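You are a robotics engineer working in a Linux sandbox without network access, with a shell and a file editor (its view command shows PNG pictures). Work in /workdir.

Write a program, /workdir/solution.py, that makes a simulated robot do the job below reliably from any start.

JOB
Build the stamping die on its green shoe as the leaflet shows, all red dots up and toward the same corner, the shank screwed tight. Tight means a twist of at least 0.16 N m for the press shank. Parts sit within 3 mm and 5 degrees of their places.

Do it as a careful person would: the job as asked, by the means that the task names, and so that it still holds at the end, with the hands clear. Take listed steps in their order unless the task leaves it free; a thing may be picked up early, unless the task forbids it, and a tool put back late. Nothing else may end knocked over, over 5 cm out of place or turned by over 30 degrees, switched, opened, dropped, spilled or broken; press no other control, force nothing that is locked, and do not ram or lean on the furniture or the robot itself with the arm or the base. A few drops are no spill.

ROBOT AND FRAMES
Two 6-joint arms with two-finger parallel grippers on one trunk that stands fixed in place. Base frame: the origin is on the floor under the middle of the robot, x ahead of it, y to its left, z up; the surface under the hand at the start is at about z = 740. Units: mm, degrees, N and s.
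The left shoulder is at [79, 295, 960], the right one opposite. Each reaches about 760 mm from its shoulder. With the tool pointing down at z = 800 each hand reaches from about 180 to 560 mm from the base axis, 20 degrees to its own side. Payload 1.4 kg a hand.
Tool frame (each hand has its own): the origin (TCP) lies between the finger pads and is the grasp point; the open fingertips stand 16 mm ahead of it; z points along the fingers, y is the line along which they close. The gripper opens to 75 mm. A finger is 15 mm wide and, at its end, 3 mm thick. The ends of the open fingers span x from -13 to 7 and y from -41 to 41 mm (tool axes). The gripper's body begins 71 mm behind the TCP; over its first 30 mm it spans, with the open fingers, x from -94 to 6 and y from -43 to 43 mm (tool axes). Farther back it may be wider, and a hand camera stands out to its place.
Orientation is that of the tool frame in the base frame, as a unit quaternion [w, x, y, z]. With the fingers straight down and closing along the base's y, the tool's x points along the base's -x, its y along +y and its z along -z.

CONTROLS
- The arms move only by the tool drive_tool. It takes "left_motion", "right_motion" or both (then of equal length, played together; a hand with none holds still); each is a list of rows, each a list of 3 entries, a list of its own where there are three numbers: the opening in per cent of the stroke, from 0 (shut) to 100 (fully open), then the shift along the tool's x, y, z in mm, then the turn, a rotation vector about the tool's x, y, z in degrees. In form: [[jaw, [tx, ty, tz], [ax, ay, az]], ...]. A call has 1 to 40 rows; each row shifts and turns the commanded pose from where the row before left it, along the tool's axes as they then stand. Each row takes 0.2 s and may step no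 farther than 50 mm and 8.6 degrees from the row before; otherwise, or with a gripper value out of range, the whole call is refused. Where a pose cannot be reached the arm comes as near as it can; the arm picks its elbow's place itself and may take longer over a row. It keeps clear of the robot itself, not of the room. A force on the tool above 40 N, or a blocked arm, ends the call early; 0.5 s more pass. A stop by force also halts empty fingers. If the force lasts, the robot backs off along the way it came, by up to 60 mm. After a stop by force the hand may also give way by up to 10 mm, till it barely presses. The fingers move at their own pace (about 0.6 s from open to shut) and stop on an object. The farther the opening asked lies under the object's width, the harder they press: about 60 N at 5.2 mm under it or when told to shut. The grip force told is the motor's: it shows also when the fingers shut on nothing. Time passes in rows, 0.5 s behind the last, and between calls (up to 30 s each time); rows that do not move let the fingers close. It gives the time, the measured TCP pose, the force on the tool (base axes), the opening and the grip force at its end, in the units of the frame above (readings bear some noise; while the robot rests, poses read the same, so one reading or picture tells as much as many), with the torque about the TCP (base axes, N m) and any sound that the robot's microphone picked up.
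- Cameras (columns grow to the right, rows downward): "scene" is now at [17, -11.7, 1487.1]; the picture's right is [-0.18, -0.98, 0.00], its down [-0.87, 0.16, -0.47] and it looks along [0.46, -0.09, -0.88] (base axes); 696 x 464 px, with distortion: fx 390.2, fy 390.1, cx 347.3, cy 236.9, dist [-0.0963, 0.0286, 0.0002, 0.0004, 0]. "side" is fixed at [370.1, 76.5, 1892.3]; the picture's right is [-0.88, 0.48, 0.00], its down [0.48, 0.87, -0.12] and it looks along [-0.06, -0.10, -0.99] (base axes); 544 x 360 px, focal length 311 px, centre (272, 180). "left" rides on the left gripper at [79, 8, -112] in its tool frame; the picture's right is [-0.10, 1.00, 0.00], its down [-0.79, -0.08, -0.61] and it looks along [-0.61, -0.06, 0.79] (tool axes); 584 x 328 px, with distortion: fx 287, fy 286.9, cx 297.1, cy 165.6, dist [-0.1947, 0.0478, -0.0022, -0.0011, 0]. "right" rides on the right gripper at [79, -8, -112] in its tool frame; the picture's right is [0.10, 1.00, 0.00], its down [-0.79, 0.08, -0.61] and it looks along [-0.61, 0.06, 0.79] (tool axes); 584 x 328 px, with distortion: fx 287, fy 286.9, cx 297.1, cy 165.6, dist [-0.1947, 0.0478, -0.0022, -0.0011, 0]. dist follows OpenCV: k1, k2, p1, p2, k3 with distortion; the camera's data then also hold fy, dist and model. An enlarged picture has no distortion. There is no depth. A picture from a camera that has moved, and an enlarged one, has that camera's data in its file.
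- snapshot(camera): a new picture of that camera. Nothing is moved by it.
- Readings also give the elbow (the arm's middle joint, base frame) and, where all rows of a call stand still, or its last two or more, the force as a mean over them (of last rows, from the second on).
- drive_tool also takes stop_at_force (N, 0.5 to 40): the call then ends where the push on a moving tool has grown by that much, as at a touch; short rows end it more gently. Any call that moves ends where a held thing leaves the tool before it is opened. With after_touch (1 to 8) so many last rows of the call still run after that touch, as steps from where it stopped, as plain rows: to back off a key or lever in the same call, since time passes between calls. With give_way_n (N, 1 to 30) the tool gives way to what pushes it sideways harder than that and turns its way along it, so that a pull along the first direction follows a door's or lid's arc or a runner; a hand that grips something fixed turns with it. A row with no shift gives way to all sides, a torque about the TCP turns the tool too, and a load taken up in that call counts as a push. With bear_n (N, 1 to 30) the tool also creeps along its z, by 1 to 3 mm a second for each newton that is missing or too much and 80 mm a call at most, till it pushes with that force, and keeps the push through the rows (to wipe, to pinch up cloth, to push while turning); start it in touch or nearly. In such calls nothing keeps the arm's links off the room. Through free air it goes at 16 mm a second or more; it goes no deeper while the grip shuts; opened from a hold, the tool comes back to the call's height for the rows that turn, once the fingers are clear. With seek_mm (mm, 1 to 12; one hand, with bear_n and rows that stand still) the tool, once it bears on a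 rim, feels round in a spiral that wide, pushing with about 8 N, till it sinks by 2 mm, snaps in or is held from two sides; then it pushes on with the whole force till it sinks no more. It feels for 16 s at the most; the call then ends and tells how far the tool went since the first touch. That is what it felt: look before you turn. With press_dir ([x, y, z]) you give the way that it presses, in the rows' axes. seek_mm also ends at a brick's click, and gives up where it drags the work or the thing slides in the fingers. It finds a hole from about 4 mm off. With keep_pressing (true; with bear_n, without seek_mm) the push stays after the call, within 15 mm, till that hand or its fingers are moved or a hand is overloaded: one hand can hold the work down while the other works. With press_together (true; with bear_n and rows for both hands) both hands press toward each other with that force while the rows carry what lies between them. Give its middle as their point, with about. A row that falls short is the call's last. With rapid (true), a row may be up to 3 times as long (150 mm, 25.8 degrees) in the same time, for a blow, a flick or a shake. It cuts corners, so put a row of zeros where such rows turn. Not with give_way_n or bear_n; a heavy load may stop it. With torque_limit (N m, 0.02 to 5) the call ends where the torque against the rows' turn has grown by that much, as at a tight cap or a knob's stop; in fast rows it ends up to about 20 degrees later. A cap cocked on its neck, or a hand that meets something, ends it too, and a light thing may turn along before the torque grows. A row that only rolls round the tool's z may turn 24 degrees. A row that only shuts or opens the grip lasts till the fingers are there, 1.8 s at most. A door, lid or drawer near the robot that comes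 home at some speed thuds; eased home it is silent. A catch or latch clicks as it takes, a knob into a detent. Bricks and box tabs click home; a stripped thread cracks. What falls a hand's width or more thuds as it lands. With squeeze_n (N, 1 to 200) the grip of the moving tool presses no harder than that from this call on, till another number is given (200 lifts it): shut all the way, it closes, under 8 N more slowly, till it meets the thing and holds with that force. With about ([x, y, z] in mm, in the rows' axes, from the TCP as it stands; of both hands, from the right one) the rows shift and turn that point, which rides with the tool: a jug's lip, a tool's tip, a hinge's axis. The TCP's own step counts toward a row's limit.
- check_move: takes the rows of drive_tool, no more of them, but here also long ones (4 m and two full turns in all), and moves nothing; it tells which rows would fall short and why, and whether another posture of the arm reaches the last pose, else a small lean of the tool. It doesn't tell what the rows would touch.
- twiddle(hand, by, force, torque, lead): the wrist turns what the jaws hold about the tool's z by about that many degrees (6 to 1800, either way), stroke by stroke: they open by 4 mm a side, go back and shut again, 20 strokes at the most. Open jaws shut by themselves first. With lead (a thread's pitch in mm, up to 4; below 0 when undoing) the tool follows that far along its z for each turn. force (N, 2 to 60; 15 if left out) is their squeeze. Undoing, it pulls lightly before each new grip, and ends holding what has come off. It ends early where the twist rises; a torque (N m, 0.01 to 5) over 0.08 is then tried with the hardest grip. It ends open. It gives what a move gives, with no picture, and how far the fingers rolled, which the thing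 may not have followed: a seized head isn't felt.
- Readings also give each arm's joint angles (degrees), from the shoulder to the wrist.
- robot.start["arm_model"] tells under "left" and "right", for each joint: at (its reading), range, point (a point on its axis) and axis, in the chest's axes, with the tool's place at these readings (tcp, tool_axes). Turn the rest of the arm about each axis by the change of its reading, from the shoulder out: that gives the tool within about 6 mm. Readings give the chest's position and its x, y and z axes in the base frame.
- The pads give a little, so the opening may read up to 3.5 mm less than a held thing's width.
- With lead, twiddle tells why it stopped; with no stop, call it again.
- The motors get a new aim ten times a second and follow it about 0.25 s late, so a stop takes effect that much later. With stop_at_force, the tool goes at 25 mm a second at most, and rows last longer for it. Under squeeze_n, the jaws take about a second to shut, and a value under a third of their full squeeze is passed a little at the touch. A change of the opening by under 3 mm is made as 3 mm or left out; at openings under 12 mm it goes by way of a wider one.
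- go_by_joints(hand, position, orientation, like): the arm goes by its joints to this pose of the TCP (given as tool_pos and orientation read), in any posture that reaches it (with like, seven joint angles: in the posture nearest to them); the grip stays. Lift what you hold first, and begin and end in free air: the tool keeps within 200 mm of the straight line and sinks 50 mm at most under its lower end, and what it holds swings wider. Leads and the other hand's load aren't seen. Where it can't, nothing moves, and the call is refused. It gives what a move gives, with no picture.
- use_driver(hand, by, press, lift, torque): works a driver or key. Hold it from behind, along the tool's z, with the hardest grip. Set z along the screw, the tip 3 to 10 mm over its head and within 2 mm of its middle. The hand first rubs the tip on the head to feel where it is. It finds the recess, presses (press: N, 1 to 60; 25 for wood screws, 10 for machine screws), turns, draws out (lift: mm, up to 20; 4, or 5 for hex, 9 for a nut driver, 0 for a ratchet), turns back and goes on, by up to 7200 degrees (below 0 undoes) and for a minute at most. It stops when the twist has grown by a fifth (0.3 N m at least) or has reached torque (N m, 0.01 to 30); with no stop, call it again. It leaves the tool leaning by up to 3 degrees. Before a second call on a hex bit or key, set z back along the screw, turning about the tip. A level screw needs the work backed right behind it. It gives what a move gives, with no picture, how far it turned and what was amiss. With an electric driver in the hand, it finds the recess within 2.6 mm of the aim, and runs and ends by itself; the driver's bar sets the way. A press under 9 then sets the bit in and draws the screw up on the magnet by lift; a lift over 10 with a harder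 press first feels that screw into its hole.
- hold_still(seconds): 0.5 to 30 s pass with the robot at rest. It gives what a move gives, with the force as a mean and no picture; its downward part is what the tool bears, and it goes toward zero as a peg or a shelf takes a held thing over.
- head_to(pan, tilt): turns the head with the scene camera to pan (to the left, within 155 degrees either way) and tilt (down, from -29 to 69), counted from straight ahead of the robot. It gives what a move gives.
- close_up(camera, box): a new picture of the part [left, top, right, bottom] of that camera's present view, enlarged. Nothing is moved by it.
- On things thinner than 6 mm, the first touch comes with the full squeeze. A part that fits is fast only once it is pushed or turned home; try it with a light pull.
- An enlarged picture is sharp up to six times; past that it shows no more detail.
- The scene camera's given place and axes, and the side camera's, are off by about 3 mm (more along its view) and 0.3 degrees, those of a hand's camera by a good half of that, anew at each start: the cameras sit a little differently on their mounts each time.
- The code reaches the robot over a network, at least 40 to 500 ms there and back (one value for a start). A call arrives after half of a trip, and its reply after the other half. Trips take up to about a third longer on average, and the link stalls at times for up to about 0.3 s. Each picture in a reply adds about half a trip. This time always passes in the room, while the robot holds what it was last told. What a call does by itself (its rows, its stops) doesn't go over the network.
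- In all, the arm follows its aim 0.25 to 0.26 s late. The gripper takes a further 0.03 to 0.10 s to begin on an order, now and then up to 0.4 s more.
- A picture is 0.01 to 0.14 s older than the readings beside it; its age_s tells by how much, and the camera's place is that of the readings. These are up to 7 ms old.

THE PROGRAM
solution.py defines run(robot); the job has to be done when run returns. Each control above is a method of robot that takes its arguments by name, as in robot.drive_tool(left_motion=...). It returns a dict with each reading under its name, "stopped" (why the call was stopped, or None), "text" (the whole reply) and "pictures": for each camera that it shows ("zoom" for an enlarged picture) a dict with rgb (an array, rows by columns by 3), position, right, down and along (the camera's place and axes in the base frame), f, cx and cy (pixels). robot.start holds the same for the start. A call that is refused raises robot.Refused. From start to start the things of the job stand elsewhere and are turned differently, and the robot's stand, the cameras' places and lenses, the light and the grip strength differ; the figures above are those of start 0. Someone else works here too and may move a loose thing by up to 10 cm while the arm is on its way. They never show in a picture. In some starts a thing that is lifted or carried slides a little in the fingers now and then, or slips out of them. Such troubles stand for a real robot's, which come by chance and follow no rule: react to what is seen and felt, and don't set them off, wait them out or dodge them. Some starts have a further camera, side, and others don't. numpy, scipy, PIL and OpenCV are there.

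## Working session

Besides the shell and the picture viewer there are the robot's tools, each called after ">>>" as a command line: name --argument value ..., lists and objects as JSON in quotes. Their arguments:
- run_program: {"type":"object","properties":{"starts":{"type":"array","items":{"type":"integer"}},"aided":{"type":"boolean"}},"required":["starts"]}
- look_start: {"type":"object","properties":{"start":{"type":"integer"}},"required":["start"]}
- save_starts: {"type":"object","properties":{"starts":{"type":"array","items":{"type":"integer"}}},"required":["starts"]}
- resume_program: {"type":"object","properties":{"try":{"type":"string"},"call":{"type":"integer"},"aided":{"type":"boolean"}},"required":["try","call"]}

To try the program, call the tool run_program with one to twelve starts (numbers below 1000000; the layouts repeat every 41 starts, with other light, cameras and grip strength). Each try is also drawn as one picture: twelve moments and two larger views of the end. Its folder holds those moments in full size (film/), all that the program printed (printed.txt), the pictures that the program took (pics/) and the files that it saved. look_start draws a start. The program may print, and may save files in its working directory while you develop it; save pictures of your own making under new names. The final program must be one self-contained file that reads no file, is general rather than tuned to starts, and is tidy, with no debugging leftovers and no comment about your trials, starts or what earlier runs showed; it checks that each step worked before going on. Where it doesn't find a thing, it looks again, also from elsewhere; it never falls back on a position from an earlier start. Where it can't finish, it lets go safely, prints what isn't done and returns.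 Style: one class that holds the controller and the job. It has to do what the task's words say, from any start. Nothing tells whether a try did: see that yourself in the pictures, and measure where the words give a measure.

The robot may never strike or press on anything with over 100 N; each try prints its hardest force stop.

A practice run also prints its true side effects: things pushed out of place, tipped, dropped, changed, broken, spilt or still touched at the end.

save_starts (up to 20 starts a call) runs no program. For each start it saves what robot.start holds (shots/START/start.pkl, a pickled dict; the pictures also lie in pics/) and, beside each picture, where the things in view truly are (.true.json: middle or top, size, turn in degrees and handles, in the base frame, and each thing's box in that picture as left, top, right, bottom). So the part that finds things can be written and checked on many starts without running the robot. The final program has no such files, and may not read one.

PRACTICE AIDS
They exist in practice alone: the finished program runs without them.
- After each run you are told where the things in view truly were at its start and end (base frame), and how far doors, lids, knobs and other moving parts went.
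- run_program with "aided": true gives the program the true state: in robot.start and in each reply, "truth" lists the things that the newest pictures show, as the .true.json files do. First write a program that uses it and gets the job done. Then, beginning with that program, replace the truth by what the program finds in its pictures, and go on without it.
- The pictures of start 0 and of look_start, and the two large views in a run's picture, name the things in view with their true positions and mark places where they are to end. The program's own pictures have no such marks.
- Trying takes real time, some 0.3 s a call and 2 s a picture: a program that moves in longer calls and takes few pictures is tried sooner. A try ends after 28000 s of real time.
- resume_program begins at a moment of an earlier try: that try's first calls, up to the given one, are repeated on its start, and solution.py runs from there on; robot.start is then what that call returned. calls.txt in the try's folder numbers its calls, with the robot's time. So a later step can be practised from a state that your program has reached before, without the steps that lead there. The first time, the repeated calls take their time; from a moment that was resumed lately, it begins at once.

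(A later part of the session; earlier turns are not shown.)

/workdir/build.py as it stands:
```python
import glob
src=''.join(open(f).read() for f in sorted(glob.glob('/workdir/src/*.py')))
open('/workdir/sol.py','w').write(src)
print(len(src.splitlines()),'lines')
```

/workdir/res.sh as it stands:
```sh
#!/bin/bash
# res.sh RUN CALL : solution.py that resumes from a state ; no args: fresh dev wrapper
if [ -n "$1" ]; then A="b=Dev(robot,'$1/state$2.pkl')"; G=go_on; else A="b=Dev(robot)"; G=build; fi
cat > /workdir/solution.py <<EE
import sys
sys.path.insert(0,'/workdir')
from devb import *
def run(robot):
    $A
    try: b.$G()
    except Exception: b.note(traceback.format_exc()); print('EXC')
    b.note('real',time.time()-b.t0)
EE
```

```bash
cd /workdir && sed -n 1,380p src/f_builder.py
```

```text
# ------------------------------------------------------------------------------------ job

# Kind, what it is aimed at, its seat there, and how far it goes in from the first touch.
STEPS = [
    ("insert", "shoe", (0, 0, 14), 10),
    ("guide", "shoe", (0, -29, 24), 10),
    ("guide", "shoe", (0, 29, 24), 10),
    ("pillar", "shoe", (-58, 0, 6), 18),
    ("pillar", "shoe", (58, 0, 6), 18),
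    ("stripper", "shoe", (0, 0, 38), 80),
    ("spring", "shoe", (-58, 0, 46), 72),
    ("spring", "shoe", (58, 0, 46), 72),
    ("punch plate", "shoe", (0, 0, 78), 40),
    ("round punch", "punch plate", (-16, 0, -37), 49),
    ("square punch", "punch plate", (12, 0, -37), 49),
    ("top plate", "shoe", (0, 0, 90), 28),
    ("shank", "top plate", (0, 0, 11), 7),
]
IN_FINGERS = spread((0.8, 0.3, 0.8), (0.4, 1.2, 0.4))
SLIPPED = spread((3, 0.4, 3), (0.7, 5, 0.7))
IN_BLOCK = spread((1, 1, 0.1), (0.5, 0.5, 1))
# Where the hands look for what the head can't see: first along the robot's mount, then farther out.
SEARCH_POINTS = [(210, -330), (210, -100), (210, -560), (210, 180), (400, -600), (430, -350), (430, -100),
                 (430, 200), (620, -500), (620, -250)]
GOOD_FIT = 0.55
PITCH = 1.5
SEATED, TIGHT = 0.15, 0.28              # the twists in N m at which the shank's run-in and its tightening end


class Setback(Exception):
    """A step didn't work out; the scene has to be looked at again."""


class DieBuilder:
    def __init__(self, robot):
        self.robot, self.reply = robot, robot.start
        self.lenses = robot.start["pictures"]
        self.arms = [Arm(name, robot.start) for name in ("right", "left")]
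        self.right, self.left = self.arms
        self.things, self.missing, self.failures = [], [], []
        for kind in WAYS:
            self.missing += [Frame(np.eye(4), kind=kind) for _ in range(1 + (kind in ("guide", "pillar", "spring")))]
        named = {thing.kind: thing for thing in self.missing}
        self.shoe, self.shank = named["shoe"], named["shank"]
        self.places = [Place(kind, named[host], seat, depth) for kind, host, seat, depth in STEPS]
        self.stand = Place("shank", named["rest"], (0, 0, 3), 7)
        for part, x in zip(self.missing[-3:], (-75, -25, 25)):
            part.place = Place(part.kind, named["block"], (x, 0, 6), 24)
            part.put(named["block"], part.place.T, IN_BLOCK)
        self.ground = []                     # where things have stood, so where there is table
        self.attempt, self.unsure, self.straightenings = None, True, 0
        self.random = np.random.default_rng(0)
        self.mount = Frame(np.eye(4), kind="mount")
        self.take(robot.start)
        for arm in self.arms:
            arm.aim = arm.q
            arm.camera.T = inv(arm.forward(arm.q)) @ camera_pose(self.lenses[arm.name])

    # ---------------------------------------------------------------- moving

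    def take(self, reply):
        self.reply = reply
        for arm in self.arms:
            arm.read(reply)
        return reply

    def drive(self, arm, rows, **options):
        """Plays rows of shift and turn.  Tells whether they ran to their end."""
        motion = [[arm.jaw / 0.75, list(row[:3]), list(row[3:] / DEG)] for row in rows]
        self.take(self.robot.drive_tool(**{arm.name + "_motion": motion}, **options))
        if self.reply["stopped"]:
            arm.aim = arm.q
        if arm.held and arm.jaw == 0 and arm.gap < arm.width - 5:
            part, arm.held = arm.held, None
            self.lose(part)
            raise Setback(f"the {part.kind} slipped out of the fingers")
        if "out of reach" in self.reply["text"] and norm(self.lag(arm)) > 10:
            arm.aim = arm.q
            raise Setback("the arm can't get there")
        return not self.reply["stopped"]

    def set_jaw(self, arm, gap, **options):
        arm.jaw = float(gap)
        self.drive(arm, [np.zeros(6)], **options)

    def follow(self, arm, path, speed, **options):
        """Moves along a dense path of joint readings, easing in and out."""
        poses = arm.forward(path)
        turning = Rotation.from_matrix(poses[1:, :3, :3] @ poses[:-1, :3, :3].transpose(0, 2, 1)).magnitude()
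        effort = np.max([np.linalg.norm(np.diff(poses[:, :3, 3], axis=0), axis=1) / (0.2 * speed),
                         turning / (min(7, speed / 8) * DEG), np.abs(np.diff(path, axis=0)).max(1) / (8 * DEG)], 0)
        progress = np.r_[0, np.cumsum(effort + 1e-6)]
        count = int(np.ceil(progress[-1] + min(3, 2 * progress[-1])))
        pace = np.minimum(np.minimum(np.arange(count), np.arange(count)[::-1]) + 1, 4)
        marks = np.r_[0, np.cumsum(pace)] / pace.sum() * progress[-1]
        poses = arm.forward(np.transpose([np.interp(marks, progress, joint) for joint in path.T]))
        rows = [offset(np.eye(4), step) for step in inv(poses[:-1]) @ poses[1:]]
        arm.aim = path[-1]
        return all(self.drive(arm, rows[k:k + 40], **options) for k in range(0, count, 40))

    def lag(self, arm):
        """How far the tool is from where it was last sent."""
        return arm.tool.T[:3, 3] - arm.placed(arm.aim)[:3, 3]

    def slide(self, arm, goal, speed=60, pressing=False, **options):
        """Moves the tool on a straight line; while it is `pressing`, from where it was last told to be."""
        start = arm.aim if pressing else arm.q
        T = arm.placed(start)
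        step = offset(T, goal)
        path, room = arm.solve(np.array([moved(T, s * step) for s in np.linspace(0, 1, 12)]))
        if room[-1] < -3:
            raise Setback("out of reach")
        return self.follow(arm, path, speed, **options)

    def clearance(self, arm, path, gaps, ignore=(), load=None):
        """For each set of joint readings, the free space round the hand, the forearm and the load."""
        balls = hand_balls(*gaps)
        if load is not None:
            points = apply(load.T, load.shape.edges[::3, :3])
            balls = np.vstack([balls, np.c_[points, np.abs(load.shape.edges[::3, 6])]])
        joints = apply(arm.stand(arm.errors), arm.joints_at(path + arm.errors[:6]))
        forearm = np.stack([joints[:, 2] + s * (joints[:, 1] - joints[:, 2]) for s in (0, 0.2, 0.4, 0.6)], 1)
        points = np.concatenate([apply(arm.placed(path), balls[:, :3]), forearm], 1)
        radii = np.r_[balls[:, 3], np.full(4, 50)]
        free = np.minimum(points[..., 2] - TABLE - radii, 40)
        reach = radii.max() + 40
        least, most = points.min((0, 1)) - reach, points.max((0, 1)) + reach
        for body in self.things:
            if body is load or body in ignore:
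                continue
            low, high = body.extent()
            if (low < most).all() and (high > least).all():
                near = (np.abs(points - (low + high) / 2) - (high - low) / 2).max(-1) - radii < free
                distance = body.shape.distance(apply(inv(body.world()), points[near]))
                free[near] = np.minimum(free[near], distance - np.broadcast_to(radii, near.shape)[near])
        return np.minimum(free.min(1), arm.off_body(path, balls))

    def lifted(self, arm, q, height):
        """The joint readings with the tool at this height at least, drawn in or out if it has to be."""
        T = arm.placed(q)
        if height <= T[2, 3]:
            return q
        inward = (arm.base - T[:3, 3]) * [1, 1, 0]
        shifts = [inward / norm(inward) * s + Z * (height - T[2, 3]) for s in (0, 15, -15, 30, -30, 60, -60, 100)]
        options, room = arm.solve(np.array([pose(shift) @ T for shift in shifts]))
        options = np.clip(options, *(arm.limits + [4 * DEG, -4 * DEG]).T)
        free = self.clearance(arm, options, (round(arm.gap),), load=arm.held)
        return options[np.argmax(np.minimum(room, 4) + 3 * np.minimum(free, 2))]

    def travel(self, arm, goal):
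        """Goes to these joint readings over the things on the table."""
        gaps = (round(arm.gap), round(max(arm.gap, arm.jaw)))
        floor = min(arm.placed(q)[2, 3] for q in (arm.q, goal))
        best = (-np.inf, None)
        for height in np.arange(floor if arm.held else max(floor, TABLE + 160), TABLE + 340, 25):
            corners = [arm.q, self.lifted(arm, arm.q, height), self.lifted(arm, goal, height), goal]
            path = np.vstack([np.linspace(a, b, int(np.abs(b - a).max() / (1.5 * DEG)) + 2)
                              for a, b in zip(corners, corners[1:])])
            free = self.clearance(arm, path, gaps, load=arm.held)
            gone = np.r_[0, np.cumsum(np.linalg.norm(np.diff(arm.placed(path)[:, :3, 3], axis=0), axis=1))]
            near_ends = np.minimum(free[0] + 0.2 * gone, free[-1] + 0.2 * (gone[-1] - gone)) - 2
            wanted = np.minimum(35 if arm.held else 25, near_ends)
            best = max(best, ((free - wanted).min(), path), key=lambda option: option[0])
            if best[0] >= 0:
                break
        if not self.follow(arm, best[1], 170 if arm.held else 220):
            raise Setback("stopped on the way")

    def park(self, arm):
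        rest = np.array([85 * arm.side, -10, 25, 70, 0, 0]) * DEG
        if np.abs(arm.q - rest).max() > 4 * DEG:
            self.travel(arm, rest)

    # --------------------------------------------------------------- looking

    def close_up(self, name, rays, most):
        """An enlarged picture of all that lies in these directions from a camera, as x and y over z."""
        lens = self.lenses[name]
        size = np.array(lens["rgb"].shape[1::-1])
        rays = np.clip(rays, -1.4, 1.4)
        square = np.minimum((rays ** 2).sum(1, keepdims=True), 2)
        k1, k2 = lens.get("dist", (0, 0))[:2]
        pixels = rays * (1 + k1 * square + k2 * square ** 2) * lens["f"] + [lens["cx"], lens["cy"]]
        low, high = np.clip(pixels.min(0), 0, size), np.clip(pixels.max(0), 0, size)
        half = size / 2 * np.clip(((high - low) / size).max(), 1 / most, 1)
        middle = np.clip((low + high) / 2, half, size - half)
        box = [int(v) for v in (*(middle - half), *(middle + half))]
        return self.robot.close_up(camera=name, box=box)["pictures"]["zoom"]

    def overview(self):
        """The head camera's view of the table, put together from enlarged pictures."""
        f, centre = 1000, np.array([1000, 620])
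        canvas = np.zeros((1240, 2000, 3), np.uint8)
        for way in itertools.product((-0.62, 0, 0.62), (-0.38, 0, 0.38)):
            tile = self.close_up("scene", way + np.outer((-1, 1), (0.33, 0.21)), 6)
            scale = f / tile["f"]
            warp = np.c_[scale * np.eye(2), centre - scale * np.array([tile["cx"], tile["cy"]])]
            cv2.warpAffine(tile["rgb"], warp, canvas.shape[1::-1], canvas, borderMode=cv2.BORDER_TRANSPARENT)
        picture = dict(rgb=canvas, f=f, cx=centre[0], cy=centre[1])
        return View(picture, Frame(camera_pose(tile)), [self.mount, *self.things])

    def vantage(self, arm, point, height):
        """Goes to where the hand's camera has a free view of a point from this height."""
        poses = []
        for yaw, tilt in itertools.product(np.arange(0, 360, 15) * DEG, np.arange(-30, 31, 10) * DEG):
            R = rot(Z * yaw) @ rot(Y * (np.pi + tilt))
            ray = R @ (-0.42, 0, 0.91)
            poses.append(pose(point + ray * height / ray[2] - R @ LENS, R))
        poses = np.array(poses)
        cost = self.strain(arm, poses, np.full(len(poses), 75), 0, 0, None, room=20)
        cost += 20 * ((apply(poses, LENS[None])[:, 0, 0] < 190) | (poses[:, 2, 3] < TABLE + 130))
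        cost += np.abs(arm.solve(poses)[0] - arm.q).max(1) / 6
        if cost.min() < 20:
            arm.jaw = 75.0
            self.travel(arm, arm.solve(poses[np.argmin(cost)])[0])
        return cost.min() < 20

    def hand_view(self, arm, points):
        arm.fingers.shape = hand_shape(arm.gap)
        local = apply(inv(arm.camera.world()), points)
        picture = self.close_up(arm.name, local[:, :2] / np.maximum(local[:, 2:], 1), 3)
        return View(picture, arm.camera, [arm.fingers, self.mount, *self.things])

    def find_fingers(self, arm):
        """Measures where the hand's camera sits, by the outline of the open fingers."""
        view = self.hand_view(arm, apply(arm.tool.T, list(itertools.product((-40, 8), (-50, 50), (-30, 20)))))
        view.blockers, arm.fingers.shape.solids = [], []
        start = arm.camera.T
        if view.search([arm.fingers], arm.camera) < 0.5:
            arm.camera.T = start

    def measure_hold(self, view, part):
        """Fits the held part, also where it has slid or swung in the fingers.  Returns how well it fits."""
        def weigh():
            seen = view.visible_edges([part])
            return SimpleNamespace(T=part.T, fit=view.support(seen), count=len(seen[part]))

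        def better(old, new):
            gain = min(new.fit - old.fit, (new.fit * new.count - old.fit * old.count) / max(old.count, 1))
            return new if gain > (0.15 if old.fit > GOOD_FIT else 0.07) else old

        view.refine(view.visible_edges([part]), [part], [part.seat], (4, 3, 3))
        steady = weigh()
        part.T, part.cov = part.seat, SLIPPED
        view.search([part], part)
        best = better(steady, weigh())
        if best.fit < GOOD_FIT + 0.1:
            down = -part.parent.T[2, :3] * [1, 0, 1]
            slips = itertools.product(np.arange(0, part.shape.sizes[2] / 2, 8), np.arange(-60, 61, 15) * DEG)
            view.search_among(part, [turn(Y, swing) @ pose(slide * down) @ part.seat for slide, swing in slips])
            best = better(best, weigh())
        part.T, part.cov = best.T, IN_FINGERS if best is steady else SLIPPED
        if best.fit < GOOD_FIT:
            part.T, part.cov = part.seat, IN_FINGERS
            return best.fit
        change = offset(part.seat, part.T)
        if change @ np.linalg.solve(SLIPPED, change) > 16:
            part.seat = part.T
        # The part's size in the picture tells little of its distance, so that rests on how it was gripped.
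        information = view.refine(view.visible_edges([part]), [part], [part.seat], (3,))
        ray = apply(part.T, part.shape.middle) - view.camera.T[:3, 3]
        doubt = np.r_[ray * 0.25 / part.shape.sizes[:2].max(), 0, 0, 0]
        keep = np.linalg.inv(np.eye(6) + information @ np.outer(doubt, doubt))
        pull = np.linalg.solve(part.cov, offset(part.seat, part.T))
        part.T = moved(part.T, np.linalg.solve(keep @ information + np.linalg.inv(part.cov), keep @ pull - pull))
        part.cov, change = IN_FINGERS, offset(part.seat, part.T)
        if change @ np.linalg.solve(IN_FINGERS, change) > 16:
            part.seat = part.T
        return best.fit

    def sees_hold(self, arm):
        return self.measure_hold(self.hand_view(arm, arm.held.corners(20)), arm.held) >= GOOD_FIT

    def look(self, arm, subject, focus=None, guesses=()):
        """Measures a thing with all that it stands in or on, the held part and the tool in one picture.
        Returns the view if the thing is made out, near its last pose or one of the `guesses`."""
        arm.expect()
        tool, held, anchor = arm.tool, arm.held, subject.parent or subject
        carry = np.vstack([tool.jacobian(anchor.T[None, :3, 3])[0], np.eye(6)[3:]])
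        own, wide = anchor.cov, anchor.cov + carry @ tool.cov @ carry.T
        margin = 4 + 2.5 * np.sqrt(np.diag(wide)[:3].max()) + 15 * (anchor is not subject)
        points = [(focus or subject).corners(margin)] + ([held.corners(4)] if held else [])
        view = self.hand_view(arm, np.vstack(points + [apply(anchor.T @ T, subject.shape.middle) for T in guesses]))
        if held and self.measure_hold(view, held) < GOOD_FIT:
            raise Setback(f"the {held.kind} can't be made out in the fingers")
        bodies = self.riders(anchor)
        free = [tool, *bodies]
        before = [frame.T for frame in free]
        prior = [frame.T if frame.seat is None else frame.seat for frame in free]
        anchor.cov = wide
        fit = view.search(bodies, anchor)
        anchor.cov = own
        self.note("fit", fit)
        if fit > 0.45 and anchor is not subject:
            fit = view.search_among(subject, guesses) if guesses else view.search([subject], subject, 3)
            if guesses:
                prior[free.index(subject)] = subject.T
        self.note("fit", fit)
        if fit < GOOD_FIT - 0.05:
            for frame, T in zip(free, before):
                frame.T = T
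            return None
        information = view.refine(view.visible_edges(bodies), free, prior, (3, 5, 3, 3))
        posterior = np.linalg.inv(information + block_diag(*[np.linalg.inv(frame.cov) for frame in free]))
        arm.learn(posterior[:6, :6])
        k = 6 * free.index(anchor)
        anchor.cov = posterior[k:k + 6, k:k + 6] + spread((1, 1, 0.03), (0.01, 0.01, 0.5))
        return view

    # ------------------------------------------------------------- surveying

    def find(self, kind):
        return [thing for thing in self.things if thing.kind == kind]

    def riders(self, root):
        """A thing, and then all that stands in or on it."""
        return [root] + [body for body in self.things + self.missing if body.parent is root]

    def lose(self, thing):
        if thing.place:
            thing.place.taken = False
        thing.T, thing.parent, thing.seat = thing.world(), None, None
        for body in self.riders(thing):
            self.things.remove(body)
            self.missing.append(body)

    def regain(self, thing):
        for body in self.riders(thing):
            self.missing.remove(body)
            self.things.append(body)

    def seek(self, view, doubt, wanted):
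        """Looks for missing things on the table in one picture.  Returns those that it finds."""
        found = []
        for root in sorted(wanted, key=lambda thing: list(WAYS).index(thing.kind)):
            if root.parent is not None:
                continue
            bodies, fits = self.riders(root), []
            for tilt in WAYS[root.kind]:
                if not fits or fits[0][0] < 0.72:
                    fits.append((view.locate(bodies, tilt, doubt) - 0.1 * bool(fits), root.T))
            score, root.T = max(fits, key=lambda fit: fit[0])
            self.note("seek", root.kind, score, root.middle())
            if score > 0.54:
                root.cov, root.place = ON_TABLE, None
                self.regain(root)
                view.blockers += bodies
                found.append(root)
        return found

    def survey(self):
        """Sees that each thing is still where it was, and finds those that aren't."""
        for arm in self.arms:
            self.park(arm)
        view = self.overview()
        for root in [thing for thing in self.things if thing.parent is None]:
            bodies, before, root.cov = self.riders(root), root.T, 2 * ON_TABLE
            if view.share_in_sight(bodies) > 0.7 and view.confirm(bodies, 4) < 0.5:
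                root.T = before
                self.lose(root)
        view.blockers = [self.mount, *self.things]
        self.seek(view, 0, [thing for thing in self.missing if not thing.place])
        for part in [thing for thing in self.things if thing.parent and not thing.built_in]:
            if view.support(view.visible_edges([part])) < 0.35:
                self.lose(part)
        for part in [thing for thing in self.missing if thing.place and thing.place.parent in self.things]:
            self.wake(self.right)
            if self.vantage(self.right, part.place.world()[:3, 3] + Z * part.shape.sizes[2] / 2, 230):
                self.regain(part)
                self.settle(self.right, part, np.arange(0, part.place.depth + 5, 5))
        view.blockers = [self.mount, *self.things]
        self.seek(view, 0, self.missing)
        for point in SEARCH_POINTS:
            arm = self.left if point[1] > 0 else self.right
            if any(thing.kind != "leaflet" for thing in self.missing):
                self.wake(arm)
                self.search_round(arm, np.array([*point, TABLE]))
        self.ground += [thing.corners()[:, :2] for thing in self.things if thing.kind != "leaflet"]
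```

```bash
cd /workdir && sed -n 381,760p src/f_builder.py
```

```text
    def search_round(self, arm, point):
        if not self.vantage(arm, point, 320):
            return
        view = self.hand_view(arm, point + np.array([(-150, 0, 0), (150, 0, 0), (0, -150, 0), (0, 150, 0)]))
        for thing in self.seek(view, spread((2, 2, 6), (1.5, 1.5, 0)), self.missing):
            thing.cov = spread((10, 10, 0.2), (0.05, 0.05, 4))
            if not self.look(arm, thing):
                self.lose(thing)

    def wake(self, arm):
        """Makes room for an arm.  Before its first work, it learns its errors by looking at two large things."""
        for other in self.arms:
            if other is not arm:
                self.park(other)
        large = [thing for thing in self.things if thing.parent is None and 150 < thing.shape.sizes[0] < 250]
        for thing in sorted(large, key=lambda thing: norm(thing.middle() - arm.base - 300 * X)):
            if arm.looks < 2 and self.vantage(arm, thing.middle(), 280):
                self.look(arm, thing)

    # -------------------------------------------------------------- planning

    def strain(self, arm, poses, widths, lift, margin, part, careful=True, room=0.6):
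        """What it costs to have the tool at each pose and `lift` above it; infinite where it can't be."""
        cost = np.full(len(poses), np.inf)
        tilt = np.arccos(np.clip(-poses[:, 2, 2], -1, 1)) / DEG
        index = np.flatnonzero((tilt < 70) & (np.abs(poses[:, 2, 1]) < 0.4))
        if len(index):
            q, spare = arm.solve(poses[index])
            above, left = arm.solve(raised(poses[index], lift))
            spare = np.minimum(spare, left)
            index, q, above, spare = (column[spare > 2] for column in (index, q, above, spare))
            cost[index] = (tilt[index] / 40) ** 2 + 3 * np.maximum(1 - spare / 14, 0) ** 2
            for T in self.failures:
                cost[index] += 2 * np.exp(-(((poses[index] - T) / [0.4, 0.4, 0.4, 25]) ** 2).sum((1, 2)))
            for width in set(widths[index]) if careful else ():
                same = widths[index] == width
                gaps = (width, opening(width, margin))
                free = np.minimum(self.clearance(arm, q[same], gaps, [part]), arm.off_body(above[same], hand_balls(*gaps)))
                cost[index[same]] += np.where(free > room, 2 * np.maximum(1 - free / 3, 0) ** 2, np.inf)
        return cost

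    def grip_costs(self, arm, part, T, lift, margin, careful=True, among=None):
        """For each grip on the part at pose T: its least cost, and the part's like pose that has it."""
        holds, widths = grips(part.kind)[:2]
        alike = T @ np.array(HOLDS[part.kind][1])
        index = np.arange(len(holds)) if among is None else np.flatnonzero(among)
        poses = (alike[None] @ holds[index, None]).reshape(-1, 4, 4)
        costs = np.full((len(holds), len(alike)), np.inf)
        costs[index] = self.strain(arm, poses, np.repeat(widths[index], len(alike)), lift, margin, part,
                                   careful).reshape(-1, len(alike))
        return costs.min(1), alike[costs.argmin(1)]

    def blindness(self, arm, place, T, grip, width):
        """The cost of how little the hand's camera would see of a place, with its part at T in this grip."""
        bodies, lens = self.riders(place.root()), self.lenses[arm.name]
        fingers = Frame(T @ grip)
        fingers.shape = hand_shape(width)
        blank = dict(lens, rgb=np.ones_like(lens["rgb"]), f=0.93 * lens["f"])
        view = View(blank, Frame(fingers.T @ arm.camera.T), [fingers, Frame(T, kind=place.kind)])
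        seen = sum(map(len, view.visible_edges(bodies).values()))
        return 6 * max(0, 1 - seen / min(70, len(bodies[0].shape.edges) / 4)) ** 2

    def plan(self, arm, part, start, goal, place=None):
        """The cheapest way to bring a part from one pose to another, on the table or in a place, in one grip."""
        holds, widths, costs, unseen = grips(part.kind)
        lift = 15 + place.depth if place else 15
        picking, starts = self.grip_costs(arm, part, start, 50, 5)
        placing, goals = self.grip_costs(arm, part, goal, lift, 3, among=np.isfinite(picking))
        total = costs + picking + placing + (10 * unseen if place else 0)
        unchecked = np.full(len(total), place is not None)
        while unchecked[k := np.argmin(total)] and np.isfinite(total[k]):
            total[k] += self.blindness(arm, place, raised(goals[k], lift - 6), holds[k], widths[k])
            unchecked[k] = False
        return SimpleNamespace(cost=total[k], arm=arm, part=part, grip=holds[k], width=widths[k],
                               start=starts[k], goal=goals[k])

    def standing_room(self, part, poses):
        """For each pose of a part, how far it would be from other things and from the rim of the known table."""
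        points = apply(poses, part.shape.edges[::2, :3])
        rim = ConvexHull(np.vstack(self.ground)).equations
        free = np.minimum(25 - (points[..., :2] @ rim[:, :2].T + rim[:, 2]).max((1, 2)), 30)
        for body in self.things:
            low, high = body.extent()
            near = (free > 0) & (points.min(1) < high + 30).all(1) & (points.max(1) > low - 30).all(1)
            if body is not part and near.any():
                free[near] = np.minimum(free[near], body.distance(points[near]).min(1))
        return free

    def free_spots(self, part, count=300):
        """Poses on the table, clear of all other things, in which the part could be set down."""
        ways = [part.shape.resting(tilt) for tilt in WAYS[part.kind]]
        ways = [T for T in ways if -0.3 < T[2, 2] - part.world()[2, 2] < 1.3] or ways[:1]
        draws = self.random.uniform((220, -600, 0), (560, 200, 2 * np.pi), (3000, 3))
        poses = np.array([pose((x, y, 0), rot(Z * yaw)) @ ways[k % len(ways)] for k, (x, y, yaw) in enumerate(draws)])
        return poses[self.standing_room(part, poses) > 15][:count]

    def plan_relay(self, part, place):
        """The cheapest move to a free spot from which the right hand can take the part on to its place."""
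        costs, unseen = grips(part.kind)[2:]
        spots, goal = self.free_spots(part), place.world()

        def rough(arm, known):
            among = known <= min(np.sort(known)[min(len(known) - 1, 70)], 99)
            return np.array([(known + self.grip_costs(arm, part, T, 50, 5, False, among)[0]).min() for T in spots])

        onward = rough(self.right, costs + 10 * unseen + self.grip_costs(self.right, part, goal, place.depth + 15, 3)[0])
        stuck = 25 - 5 * spots[:, 2, 2]
        options = []
        for arm in self.arms:
            total = rough(arm, costs + self.grip_costs(arm, part, part.world(), 50, 5)[0]) + np.minimum(onward, stuck)
            total += np.linalg.norm(spots[:, :3, 3] - part.world()[:3, 3], axis=1) / 1000 + 0.5 * (arm is self.left)
            options += [(cost, arm, T) for cost, T in zip(total, spots) if np.isfinite(cost)]
        best = None
        for k, (estimate, arm, T) in enumerate(sorted(options, key=lambda option: option[0])[:25]):
            if best and best.cost < estimate + 0.5 + 0.2 * k:
                break
            plan = self.plan(arm, part, part.world(), T)
            plan.cost += min(self.plan(self.right, part, T, goal, place).cost, 25 - 5 * T[2, 2])
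            best = min(best or plan, plan, key=lambda option: option.cost)
        return best

    def plan_drag(self, part):
        """The cheapest short drag over the table to where a part can be gripped properly, if there is one."""
        T, costs = part.world(), grips(part.kind)[2]
        ways = np.repeat([rot(Z * k * 30 * DEG) @ X for k in range(12)], 3, 0) * np.tile([40, 75, 110], 12)[:, None]
        sweeps = np.array([pose(s * way) @ T for way in ways for s in np.linspace(0.2, 1, 5)])
        ways = ways[self.standing_room(part, sweeps).reshape(len(ways), -1).min(1) > 8]
        onward = [min((costs + self.grip_costs(arm, part, pose(way) @ T, 50, 5)[0]).min() for arm in self.arms)
                  + norm(way) / 100 for way in ways]
        poses, awkward = rough_grips(part)
        widths, options = np.full(len(poses), 75), []
        for arm in self.arms:
            picking = awkward + self.strain(arm, poses, widths, 50, 0, None, room=1.5)
            index = np.argsort(picking)[:60]
            for k in np.argsort(onward)[:8]:
                total = onward[k] + picking[index] + sum(self.strain(arm, pose(s * ways[k]) @ poses[index], widths[index],
                                                                     50, 0, part) for s in (0.33, 0.67, 1)) / 3
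                options.append(SimpleNamespace(cost=total.min(), arm=arm, part=part, width=75.0, start=T, way=ways[k],
                                               grip=inv(T) @ poses[index[np.argmin(total)]]))
        return min(options, key=lambda option: option.cost, default=None)

    # -------------------------------------------------------------- handling

    def grip_pose(self, plan, height=0):
        return raised(plan.part.world() @ plan.grip, height)

    def sight(self, arm, part):
        """Looks at a part that is about to be taken, and sees that its dot is where it should be."""
        view = self.look(arm, part)
        if not view or view.lacks_dot(part):
            self.lose(part.parent if part.parent and not self.look(arm, part.parent) else part)
            raise Setback(f"the {part.kind} isn't where it was")

    def reach_for(self, plan):
        """Brings the open fingers down round a part."""
        arm, part = plan.arm, plan.part
        alike = inv(part.world()) @ plan.start
        part.T, part.seat = part.T @ alike, None if part.seat is None else part.seat @ alike
        self.attempt = self.grip_pose(plan)
        rim = part.extent()[1][2] - apply(self.attempt, hand_balls(plan.width)[:6, :3])[:, 2].min()
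        arm.expect()
        hover = self.attempt[2, 3] + rim + 15 + 2.5 * np.sqrt(arm.tool.cov[2, 2])
        arm.jaw = 75.0
        self.travel(arm, self.lifted(arm, arm.solve(self.attempt)[0], hover))
        self.sight(arm, part)
        arm.jaw = opening(plan.width, 6)
        for _ in range(3):
            self.slide(arm, self.grip_pose(plan, rim + 6))
            self.sight(arm, part)
            if norm(offset(arm.tool.T, self.grip_pose(plan))[:2]) < 2:
                break
        if not self.slide(arm, self.grip_pose(plan), stop_at_force=15):
            raise Setback(f"the fingers met something at the {part.kind}")

    def grasp(self, plan):
        """Centres the fingers on the part between them and shuts them."""
        arm, part = plan.arm, plan.part
        for _ in range(3):
            if not self.look(arm, part) or norm(offset(arm.tool.T, self.grip_pose(plan)) * [0.7, 0.7, 1, 30, 30, 30]) < 1.2:
                break
            self.slide(arm, self.grip_pose(plan))
        arm.width = plan.width - 1
        self.set_jaw(arm, 0)
        if abs(arm.gap - arm.width) > 3:
            raise Setback(f"the fingers missed the {part.kind}")
        miss = offset(inv(plan.grip), inv(arm.tool.T) @ part.world()) * [1, 0, 1, 0, 1, 0]
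        arm.origin, arm.pickup = copy.copy(part), arm.tool.T
        if part.place:
            part.place.taken = False
        part.put(arm.tool, moved(inv(plan.grip), miss), IN_FINGERS)
        arm.held = part

    def pick(self, plan):
        self.wake(plan.arm)
        self.reach_for(plan)
        self.grasp(plan)

    def drag(self, plan):
        """Takes a part in a light grip, as it happens to lie, and draws it over the table."""
        arm, part = plan.arm, plan.part
        self.wake(arm)
        self.reach_for(plan)
        self.set_jaw(arm, 0, squeeze_n=20)
        arm.width = arm.gap
        self.slide(arm, pose(plan.way + 2 * Z) @ arm.tool.T, stop_at_force=25)
        self.set_jaw(arm, 75, squeeze_n=200)
        part.T, part.cov = pose(plan.way) @ part.T, 4 * ON_TABLE
        self.slide(arm, raised(arm.tool.T, 35))
        self.sight(arm, part)

    def lift(self, arm):
        """Lifts the gripped part, and puts it back at once if it doesn't come along as it should."""
        part, gripped = arm.held, arm.held.T
        self.slide(arm, raised(arm.tool.T, 40))
        if not self.sees_hold(arm) or np.abs(apply(inv(gripped) @ part.T, part.shape.edges[:, :3])
                                             - part.shape.edges[:, :3]).max() > 7:
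            self.lay_back(arm)
            raise Setback(f"the {part.kind} slid in the fingers")

    def carry(self, arm, goal):
        """Takes the held part to a pose, and sees how it sits in the fingers before it comes down to it."""
        part = arm.held
        T = goal @ inv(part.T)
        self.travel(arm, self.lifted(arm, arm.solve(T)[0], T[2, 3] + part.shape.sizes[2] / 4))
        if not self.sees_hold(arm) or arm.solve(goal @ inv(part.T))[1] < 0:
            raise Setback(f"the {part.kind} has moved in the fingers")
        self.travel(arm, arm.solve(goal @ inv(part.T))[0])

    def let_go(self, arm):
        """Opens the fingers and draws them up off the part."""
        part, arm.held = arm.held, None
        part.T, part.parent, part.seat, part.cov = part.world(), None, None, ON_TABLE
        self.set_jaw(arm, opening(arm.width, 4))
        self.slide(arm, raised(arm.tool.T, 35))

    def lower(self, arm, reach):
        """Goes down by this much at most, till what is held stands on something."""
        floor = arm.tool.T[2, 3] - reach
        for _ in range(4):
            if self.slide(arm, raised(arm.tool.T, floor - arm.tool.T[2, 3]), stop_at_force=6):
                return
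            height = arm.tool.T[2, 3]
            self.slide(arm, raised(arm.tool.T, -3.5))
            if arm.tool.T[2, 3] > height - 1.7:
                return

    def set_down(self, arm, goal):
        part = arm.held
        self.carry(arm, raised(goal, 16))
        self.lower(arm, 36)
        self.let_go(arm)
        part.T, part.place = pose((*part.T[:2, 3], goal[2, 3]), goal[:3, :3]), None
        self.sight(arm, part)

    def lay_back(self, arm):
        """From over the spot where it was taken, lowers the held part by feel and lets it go."""
        part, origin = arm.held, arm.origin
        self.lower(arm, arm.tool.T[2, 3] - arm.pickup[2, 3] + 4)
        self.let_go(arm)
        part.T, part.place = origin.T, origin.place
        if origin.parent:
            part.put(origin.parent, origin.T, IN_BLOCK)

    def put_back(self, arm):
        """Frees the hand: a part that is half in stays there, any other goes back to where it came from."""
        part, home = arm.held, arm.origin.place
        if part.place and norm(part.place.error(part)[:3]) < part.place.depth - 1:
            self.let_go(arm)
            self.lose(part)
        elif home and home.parent in self.things and self.sees_hold(arm):
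            arm.origin.place = None
            home.T = nearest_like(part.kind, home.T, arm.origin.T)
            self.approach(arm, home)
            self.enter(arm, home)
            self.push_home(arm, home)
        else:
            self.travel(arm, arm.solve(raised(arm.pickup, 50))[0])
            self.lay_back(arm)

    def wiggle(self, arm, pivot, shift, tilt):
        """Circles the held part in a widening spiral, by shifting it and by tilting it about the pivot."""
        start = arm.placed(arm.aim)
        poses = []
        for k, size in enumerate(np.r_[np.linspace(0, 1, 30), 0.6, 0.3, 0]):
            way = size * np.array([np.cos(k * 0.9), np.sin(k * 0.9), 0])
            poses.append(pose(shift * way) @ turn(way * tilt + Z * size * np.sin(k * 0.55), DEG, pivot) @ start)
        poses = arm.forward(arm.solve(np.array(poses))[0])
        self.drive(arm, [offset(np.eye(4), step) for step in inv(poses[:-1]) @ poses[1:]])

    def misfit(self, arm, place):
        """Looks at the held part and its place; returns the shift and the turn from that place to the part."""
        if not (self.look(arm, place.parent, place) or self.look(arm, place.root())):
            raise Setback(f"the seat of the {place.kind} can't be made out")
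        self.note("error", place.error(arm.held))
        return place.error(arm.held)

    def over(self, arm, place, height):
        """The pose of the tool that has the held part this high over its place."""
        return raised(place.world(), height) @ inv(arm.held.T)

    def approach(self, arm, place):
        """Carries the held part over its place."""
        self.attempt = self.over(arm, place, 0)
        self.carry(arm, raised(place.world(), place.depth + 15))
        if not self.look(arm, place.root()):
            raise Setback(f"the {place.root().kind} isn't where it was")
        arm.held.place = place

    def line_up(self, arm, place):
        for _ in range(4):
            self.slide(arm, self.over(arm, place, place.depth + 3))
            error = self.misfit(arm, place)
            if norm(error[:2]) < 1.0 and norm(error[3:]) < 1.0 * DEG:
                return

    def enter(self, arm, place):
        """Lines the held part up over its place and feels it in."""
        for _ in range(5):
            self.line_up(arm, place)
            self.slide(arm, self.over(arm, place, place.depth - 4), 20)
            if self.lag(arm)[2] > 1.6:
                self.wiggle(arm, place.world()[:3, 3], 2.2, 0)
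            if self.lag(arm)[2] < 1.6 or self.misfit(arm, place)[2] < place.depth - 1.2:
                return
            self.slide(arm, raised(arm.placed(arm.aim), 8), pressing=True)
        raise Setback(f"the {place.kind} doesn't go in")

    def push_home(self, arm, place):
        """Takes the held part down to its seat, lets it go and sees that it stays there."""
        part, last = arm.held, np.inf
        for _ in range(8):
            self.slide(arm, self.over(arm, place, -3), 40, pressing=True, stop_at_force=9)
            height = self.misfit(arm, place)[2]
            if height < 2.5:
                break
            if height > place.depth - 2:
                self.slide(arm, raised(arm.placed(arm.aim), 8), pressing=True)
                self.enter(arm, place)
            elif height > last - 1.5:
                self.wiggle(arm, place.world()[:3, 3] + Z * (place.depth - 5), 0.5, 2)
            last = height
        else:
            raise Setback(f"the {part.kind} doesn't go down")
        self.let_go(arm)
        if not self.settle(arm, part, [0]):
            raise Setback(f"the {part.kind} isn't down in its place")

    def settle(self, arm, part, heights):
        """Looks for a part at these heights over the place where it was let go.  Tells whether it is down."""
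        place, root = part.place, part.place.root()
        guesses = [inv(root.T) @ raised(place.world(), height) for height in heights]
        part.put(root, guesses[0], spread((0.5, 0.5, 3), (1.5, 1.5, 1)))
        if not self.look(arm, part, place, guesses if len(guesses) > 1 else ()):
            self.lose(part)
            return False
        self.note("error", place.error(part))
        play = 0.5 + part.T[2, 3] / 100
        part.cov = spread((play, play, 0.3), (0.3, 0.3, play))
        place.taken = place.error(part)[2] < 3.5
        part.built_in = place.taken and root is self.shoe
        if not place.taken:
            part.seat = part.T
        return place.taken

    def bring(self, place):
        """Takes a loose part to its place, or to a spot on the table from which it can be taken there.
        Tells whether the place is filled."""
        if place.taken:
            return True
        goal, arm = place.world(), self.right
        loose = [part for part in self.find(place.kind) if not part.built_in]
        if not loose or place.parent not in self.things:
            raise Setback(f"the {place.parent.kind if loose else place.kind} can't be found")
        half_in = [part for part in loose if part.place is place and norm(place.error(part)[:2]) < 5]
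        plan = min((self.plan(arm, part, part.world(), goal, place) for part in half_in or loose),
                   key=lambda plan: plan.cost)
        relay = self.plan_relay(plan.part, place) if plan.cost > 3 and not half_in else None
        least = min(plan.cost, relay.cost + 1.5 if relay else np.inf)
        drag = self.plan_drag(plan.part) if least > 7 and plan.part.parent is None else None
        self.note("plan", place.kind, plan.cost, relay and (relay.cost, relay.arm.name, relay.goal[:3, 3]), drag and (drag.cost, drag.arm.name, drag.way))
```

```bash
cd /workdir && sed -n 761,1200p src/f_builder.py; cat devb.py lg.py
```

```text
        if drag and drag.cost + 4 < least and not 20 < least < 40:
            self.drag(drag)
            return False
        if least < plan.cost:
            self.pick(relay)
            self.lift(relay.arm)
            self.set_down(relay.arm, relay.goal)
            return False
        if not np.isfinite(plan.cost):
            raise Setback(f"the {place.kind} can't be reached")
        if half_in:
            plan.goal = nearest_like(place.kind, goal, plan.start)
        place.T = inv(place.parent.world()) @ plan.goal
        self.pick(plan)
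        if not half_in:
            self.lift(arm)
            self.approach(arm, place)
            self.enter(arm, place)
        self.push_home(arm, place)
        return True

    # -------------------------------------------------------------- screwing

    def plan_stroke(self, place, started):
        """The grip for a long and easy clockwise stroke on the shank in its place, and where the stroke begins."""
        arm, shank = self.right, self.shank
        holds, widths, costs, unseen = grips("shank")
        alike = raised(place.world(), 3) @ np.array(ANY_TURN)
        poses = (alike[None] @ holds[:, None]).reshape(-1, 4, 4)
        strain = self.strain(arm, poses, np.full(len(poses), widths[0]), 20, 6, shank).reshape(len(holds), -1)
        picking, starts = self.grip_costs(arm, shank, shank.world(), 50, 5)
        options = []
        for count in range(2, 13):
            worst = np.max([np.roll(strain, k, 1) for k in range(count + 1)], 0)
            total = worst + (costs + (0 if started else picking + 10 * unseen))[:, None] + 14 / count
            k, first = np.unravel_index(np.argmin(total), total.shape)
            start = nearest_like("shank", shank.world(), alike[first]) if started else starts[k]
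            options.append(SimpleNamespace(cost=total[k, first], arm=arm, part=shank, grip=holds[k], width=widths[k],
                                           start=start, goal=raised(alike[first], -3), sweep=count * 15 * DEG))
        return min(options, key=lambda option: option.cost)

    def swing(self, arm, place, angle, sink=0, speed=100, pressing=False, **options):
        """Turns the tool about the upright axis of a place.  Tells whether nothing stopped it."""
        T, axis = arm.placed(arm.aim if pressing else arm.q), place.world()[:3, 3]
        poses = [raised(turn(Z, s * angle, axis) @ T, -s * sink) for s in np.linspace(0, 1, 40)]
        return self.follow(arm, arm.solve(np.array(poses))[0], speed, **options)

    def swing_back(self, arm, place):
        """Takes the tool back to where the strokes begin."""
        self.swing(arm, place, (np.pi / 2 - place.error(self.shank)[5]) % (2 * np.pi) - np.pi / 2)

    def catch_thread(self, arm, place, sweep):
        """Presses the held shank into the mouth of its hole and turns it, till a light pull shows that it holds."""
        for attempt in range(4):
            self.line_up(arm, place)
            self.slide(arm, self.over(arm, place, place.depth - 4), 20)
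            if attempt or self.misfit(arm, place)[2] > place.depth:
                self.wiggle(arm, place.world()[:3, 3], 1.5 + attempt, 0)
            self.swing(arm, place, -sweep, 0.5, pressing=True, torque_limit=TIGHT)
            self.slide(arm, raised(arm.tool.T, 4), 20, pressing=True)
            if self.misfit(arm, place)[2] < place.depth + 0.8:
                self.slide(arm, raised(arm.placed(arm.aim), -4), 20, pressing=True)
                self.misfit(arm, place)
                return
            self.slide(arm, raised(arm.tool.T, 4))
            self.swing_back(arm, place)
        raise Setback("the shank's thread doesn't catch")

    def regrip(self, plan, place):
        """Opens the fingers round the shank, goes back to where the strokes begin and grips it again."""
        arm, shank, root = plan.arm, self.shank, place.root()
        height, arm.held = place.error(shank)[2], None
        shank.put(root, inv(root.T) @ shank.world(), spread((0.7, 0.7, 0.7), (1, 1, 1)))
        self.set_jaw(arm, opening(plan.width, 6))
        self.swing_back(arm, place)
        shank.put(root, inv(root.T) @ raised(place.world(), height), shank.cov)
        self.sight(arm, shank)
        self.grasp(plan)

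    def run_in(self, plan, place):
        """Turns the shank down stroke by stroke till its collar meets the plate, and then tightens it slowly."""
        arm, turned = plan.arm, 0
        for _ in range(int(place.depth / PITCH * 2 * np.pi / plan.sweep) + 8):
            self.regrip(plan, place)
            ran = self.swing(arm, place, -plan.sweep, 1.5 + plan.sweep / 4, torque_limit=SEATED)
            error = self.misfit(arm, place)
            turned += abs(error[5])
            if not ran:
                self.regrip(plan, place)
                ran = self.swing(arm, place, -min(plan.sweep, 40 * DEG), 1, 12, torque_limit=TIGHT)
                twist = self.reply[arm.name + "_wrist_torque"][2]
                if (not ran or twist > TIGHT + 0.1) and self.misfit(arm, place)[2] < 1.5:
                    return
            if error[2] > place.depth - 1.5 and turned > 4 * np.pi:
                break
        raise Setback("the shank doesn't go down")

    def screw_in(self, place):
        """Stands the shank in its rest, or from there screws it into the top plate.  Tells whether it is tight."""
        arm, shank = self.right, self.shank
        started = shank.place is place and shank in self.things
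        if not started and not self.stand.taken:
            self.bring(self.stand)
            return False
        plan = self.plan_stroke(place, started)
        self.note("plan stroke", plan.cost, plan.sweep / DEG, np.degrees(np.arccos(-(plan.goal @ plan.grip)[2, 2])))
        if not np.isfinite(plan.cost):
            raise Setback("the shank can't be turned")
        place.T = inv(place.parent.world()) @ plan.goal
        self.pick(plan)
        if not started:
            self.lift(arm)
            self.approach(arm, place)
            self.catch_thread(arm, place, plan.sweep)
        self.run_in(plan, place)
        self.let_go(arm)
        return self.settle(arm, shank, [0])

    def straighten(self, place):
        """Sets the top plate square over the shoe, since the tightening leans the pillars.  Tells whether it was."""
        def is_square(error, limit):
            return norm(error[:2]) < limit and abs(error[5]) < limit * DEG

        arm, plate = self.right, self.shank.place.parent
        if plate not in self.things:
            raise Setback("the top plate can't be found")
        self.vantage(arm, plate.middle(), 200)
        self.sight(arm, plate)
        self.note("error", place.error(plate))
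        if is_square(place.error(plate), 1.2 + 0.3 * self.straightenings):
            return True
        self.straightenings += 1
        plan = self.plan(arm, plate, plate.world(), place.world(), place)
        if not np.isfinite(plan.cost):
            raise Setback("the top plate can't be reached")
        place.T = inv(self.shoe.T) @ nearest_like(plate.kind, place.world(), plan.start)
        self.pick(plan)
        for _ in range(4):
            self.slide(arm, self.over(arm, place, place.error(plate)[2] - 0.5), 20)
            if is_square(self.misfit(arm, place), 0.6):
                break
        self.let_go(arm)
        self.settle(arm, plate, [0])
        return False

    # ------------------------------------------------------------- the whole

    def free_hands(self):
        for arm in self.arms:
            if arm.held:
                self.put_back(arm)
            elif arm.jaw == 0:
                self.set_jaw(arm, opening(arm.width, 4))

    def persist(self, work, place):
        """Works at a place till that is done, with a fresh look round after each setback.  Tells whether it is."""
        for _ in range(10):
            try:
                if self.unsure:
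                    self.free_hands()
                    self.survey()
                    self.unsure = False
                if work(place):
                    return True
            except (Setback, self.robot.Refused) as trouble:
                print(f"Setback: {trouble}.")
                self.note("SETBACK", trouble)
                self.failures += [] if self.attempt is None else [self.attempt]
                self.attempt, self.unsure = None, True
        return False

    def withdraw(self):
        """Lets go of what is still held and takes both hands clear of the work."""
        for _ in range(3):
            try:
                self.free_hands()
                for arm in self.arms:
                    self.park(arm)
                return
            except (Setback, self.robot.Refused) as trouble:
                print(f"Setback: {trouble}.")

    def build(self):
        for arm in self.arms:
            self.find_fingers(arm)
        self.take(self.robot.head_to(pan=-8, tilt=55))
        *stack, top, shank = self.places
        steps = [(f"set in the {place.kind}", self.bring, place) for place in (*stack, top)]
        steps += [("screw the shank tight", self.screw_in, shank), ("square up the stack", self.straighten, top)]
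        while steps and self.persist(*steps[0][1:]):
            steps.pop(0)
        self.withdraw()
        print("Not done: " + ", ".join(step[0] for step in steps) + "." if steps else "The die is built.")

    def note(self, *what):
        pass


def camera_pose(picture):
    axes = np.transpose([picture["right"], picture["down"], picture["along"]])
    return pose(picture["position"], Rotation.from_matrix(axes).as_matrix())


def run(robot):
    DieBuilder(robot).build()
import sys,time,traceback
sys.path.insert(0,'/workdir')
import sol
from sol import *
import pickle
np.set_printoptions(precision=2,suppress=True,linewidth=170)
KIND={'die shoe':'shoe','die insert':'insert','strip guide':'guide','guide pillar':'pillar','stripper plate':'stripper','die spring':'spring','punch plate':'punch plate','round punch':'round punch','square punch':'square punch','top plate':'top plate','press shank':'shank','shank rest':'rest','tool block':'block','leaflet':'leaflet'}
def true_pose(t):
    R=rot(Z*t['yaw']*DEG)
    if t['name']=='press shank' and t['tilt']>45: return pose(t['centre'],R@rot(X*-t['tilt']*DEG))@pose((0,0,-23.5))
    return pose([*t['centre'][:2],t['foot_top_z'][0]],R)
def draw(view,bodies,scale=1.5):
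    im=cv2.resize(view.rgb,None,fx=scale,fy=scale,interpolation=cv2.INTER_CUBIC)
    seen=view.visible_edges(bodies)
    if sum(map(len,seen.values())):
      for p in view.samples(seen,[])[0]: cv2.circle(im,tuple(np.round((p*scale+(scale-1)/2)*16).astype(int)),12,(0,255,0),-1,cv2.LINE_AA,4)
    return im
def f6(e): return '['+' '.join(f'{v:.2f}' for v in e[:3])+' | '+' '.join(f'{v/DEG:.2f}' for v in e[3:])+']'
class Proxy:
    def __init__(s,robot,n=0): s.r=robot; s.calls=n; s.start=robot.start; s.Refused=robot.Refused
    def __getattr__(s,k):
        f=getattr(s.r,k)
        def g(**kw): s.calls+=1; return f(**kw)
        return g
def restore(s,path):
    s.__dict__.update(pickle.load(open('/workdir/runs/'+path,'rb')))
    for t in s.things+s.missing+s.places: t.shape=SHAPES[t.kind]
class Dev(DieBuilder):
    def __init__(s,robot,resume=None):
        if resume: restore(s,resume); s.robot=Proxy(robot,s.calls)
        else: s.n=0; super().__init__(Proxy(robot))
        s.log=open('log.txt','w'); s.t0=time.time(); s.fits=[]
    def state(s): return {k:v for k,v in s.__dict__.items() if k not in('robot','log','view','find_fingers')}
    def mark(s,name):
        s.calls=s.robot.calls; pickle.dump(s.state(),open(f'state{s.calls}.pkl','wb')); s.note('MARK',name,s.calls)
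    def note(s,*w):
        if w[0]=='fit': return s.fits.append(w[1])
        print(f"{s.reply['t']:6.1f}",*[f6(x) if isinstance(x,np.ndarray) and x.shape==(6,) else f'{x:.2f}' if isinstance(x,float) else x for x in w],file=s.log,flush=True)
    def drive(s,arm,rows,**o):
        aim=arm.aim; h=arm.name
        try: return super().drive(arm,rows,**o)
        finally:
            r=s.reply
            s.note('   .',h[0],len(rows),'miss',offset(arm.placed(aim),arm.tool.T),'F',r[h+'_wrist_force'],'Tz',r[h+'_wrist_torque'][2],'gap',r[h+'_finger_gap'],r[h+'_gripper_force'],r['stopped'] or '',*(l for l in r['text'].split('\n') if 'sound' in l or 'hear' in l or 'out of reach' in l))
    def hand_view(s,arm,points):
        s.view=super().hand_view(arm,points); s.n+=1; v=s.view
        pickle.dump((s.things,s.arms,arm,points,cv2.imencode('.png',v.rgb)[1],dict(f=v.f,cx=v.centre[0],cy=v.centre[1])),open(f'look{s.n:03d}.pkl','wb'))
        return v
    def measure_hold(s,view,part):
        H=part.T; r=super().measure_hold(view,part); s.note('  hold',s.n,part.kind,r,offset(H,part.T))
        cv2.imwrite(f'look{s.n:03d}.jpg',draw(view,[part])[...,::-1]); return r
    def look(s,arm,subject,*a):
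        anchor=subject.parent or subject; s.fits=[]
        T0=arm.tool.T; A0=anchor.T
        ok=super().look(arm,subject,*a)
        s.note('  look',s.n,subject.kind,np.array(s.fits+[s.view.agreement([subject])]),'f',round(s.view.f),'rel',offset(inv(A0)@T0,inv(anchor.T)@arm.tool.T),'' if ok else 'FAILED')
        cv2.imwrite(f'look{s.n:03d}.jpg',draw(s.view,[b for b in s.things if b.rides_on(anchor) or b is arm.held])[...,::-1])
        return ok
    def overview(s):
        v=super().overview(); cv2.imwrite(f'over{s.robot.calls}.png',v.rgb[...,::-1]); return v
    def bring(s,place):
        if not place.taken: s.mark(place.kind)
        return super().bring(place)
    def free_hands(s):
        s.mark('recover'); return super().free_hands()
    def plan_stroke(s,*a):
        s.mark('stroke'); return super().plan_stroke(*a)
    def straighten(s,*a):
        s.mark('straighten'); return super().straighten(*a)
    def go_on(s):
        s.find_fingers=lambda arm:0; s.__dict__.setdefault('straightenings',0)
        s.build()
import sys,re
L=open(sys.argv[1]+'/log.txt').read().split('\n')
if len(sys.argv)>2:
    a,b=float(sys.argv[2]),float(sys.argv[3])
    for l in L:
        try: t=float(l.split()[0])
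        except: print(l); continue
        if a<=t<=b: print(re.sub(r' +',' ',re.sub(r'(-?\d+\.\d\d)(?=[^[]*\]|.*gap)',lambda m:f'{float(m.group(1)):.1f}',l) if ' . ' in l or 'error' in l else l)[:int(sys.argv[4]) if len(sys.argv)>4 else 170])
else:
    out=''
    for l in L:
        if ' error ' in l:
            v=[float(x) for x in re.findall(r'-?[\d.]+',l)[1:]]
            out+=f" ({(v[0]**2+v[1]**2)**.5:.1f},{(v[3]**2+v[4]**2+v[5]**2)**.5:.0f}d,z{v[2]:.0f})"
        elif '   . ' in l:
            if ' r 32 ' in l: out+=' W'
        elif 'FAILED' in l: out+=' '+re.search(r'look.*?\]',l).group(0)+'FAIL'
        elif ' hold ' in l:
            v=[float(x) for x in re.findall(r'-?[\d.]+',l)[2:]]
            if v[0]<0.62 or max(map(abs,v[1:4]))>2.5 or max(map(abs,v[4:]))>3: out+=' '+re.sub(' +',' ',l[8:])
        elif ' look ' in l or ' seek ' in l: pass
        elif ' plan ' in l: out+=' '+' '.join(re.sub(r'np.float64|array|(?<=\.\d)\d+','',l).split()[2:]).replace(' None','')
        elif ' MARK ' in l: out+='\n'+l.split()[0]+' #'+l.split()[-1]+(' recover' if 'recover' in l else '')
        else: out+='\n'+l[:200]
    print(out)
```

```bash
cd /workdir && pkill -f sim.py; python3 build.py && ./res.sh && cat solution.py
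```

```text
1857 lines
import sys
sys.path.insert(0,'/workdir')
from devb import *
def run(robot):
    b=Dev(robot)
    try: b.build()
    except Exception: b.note(traceback.format_exc()); print('EXC')
    b.note('real',time.time()-b.t0)
```

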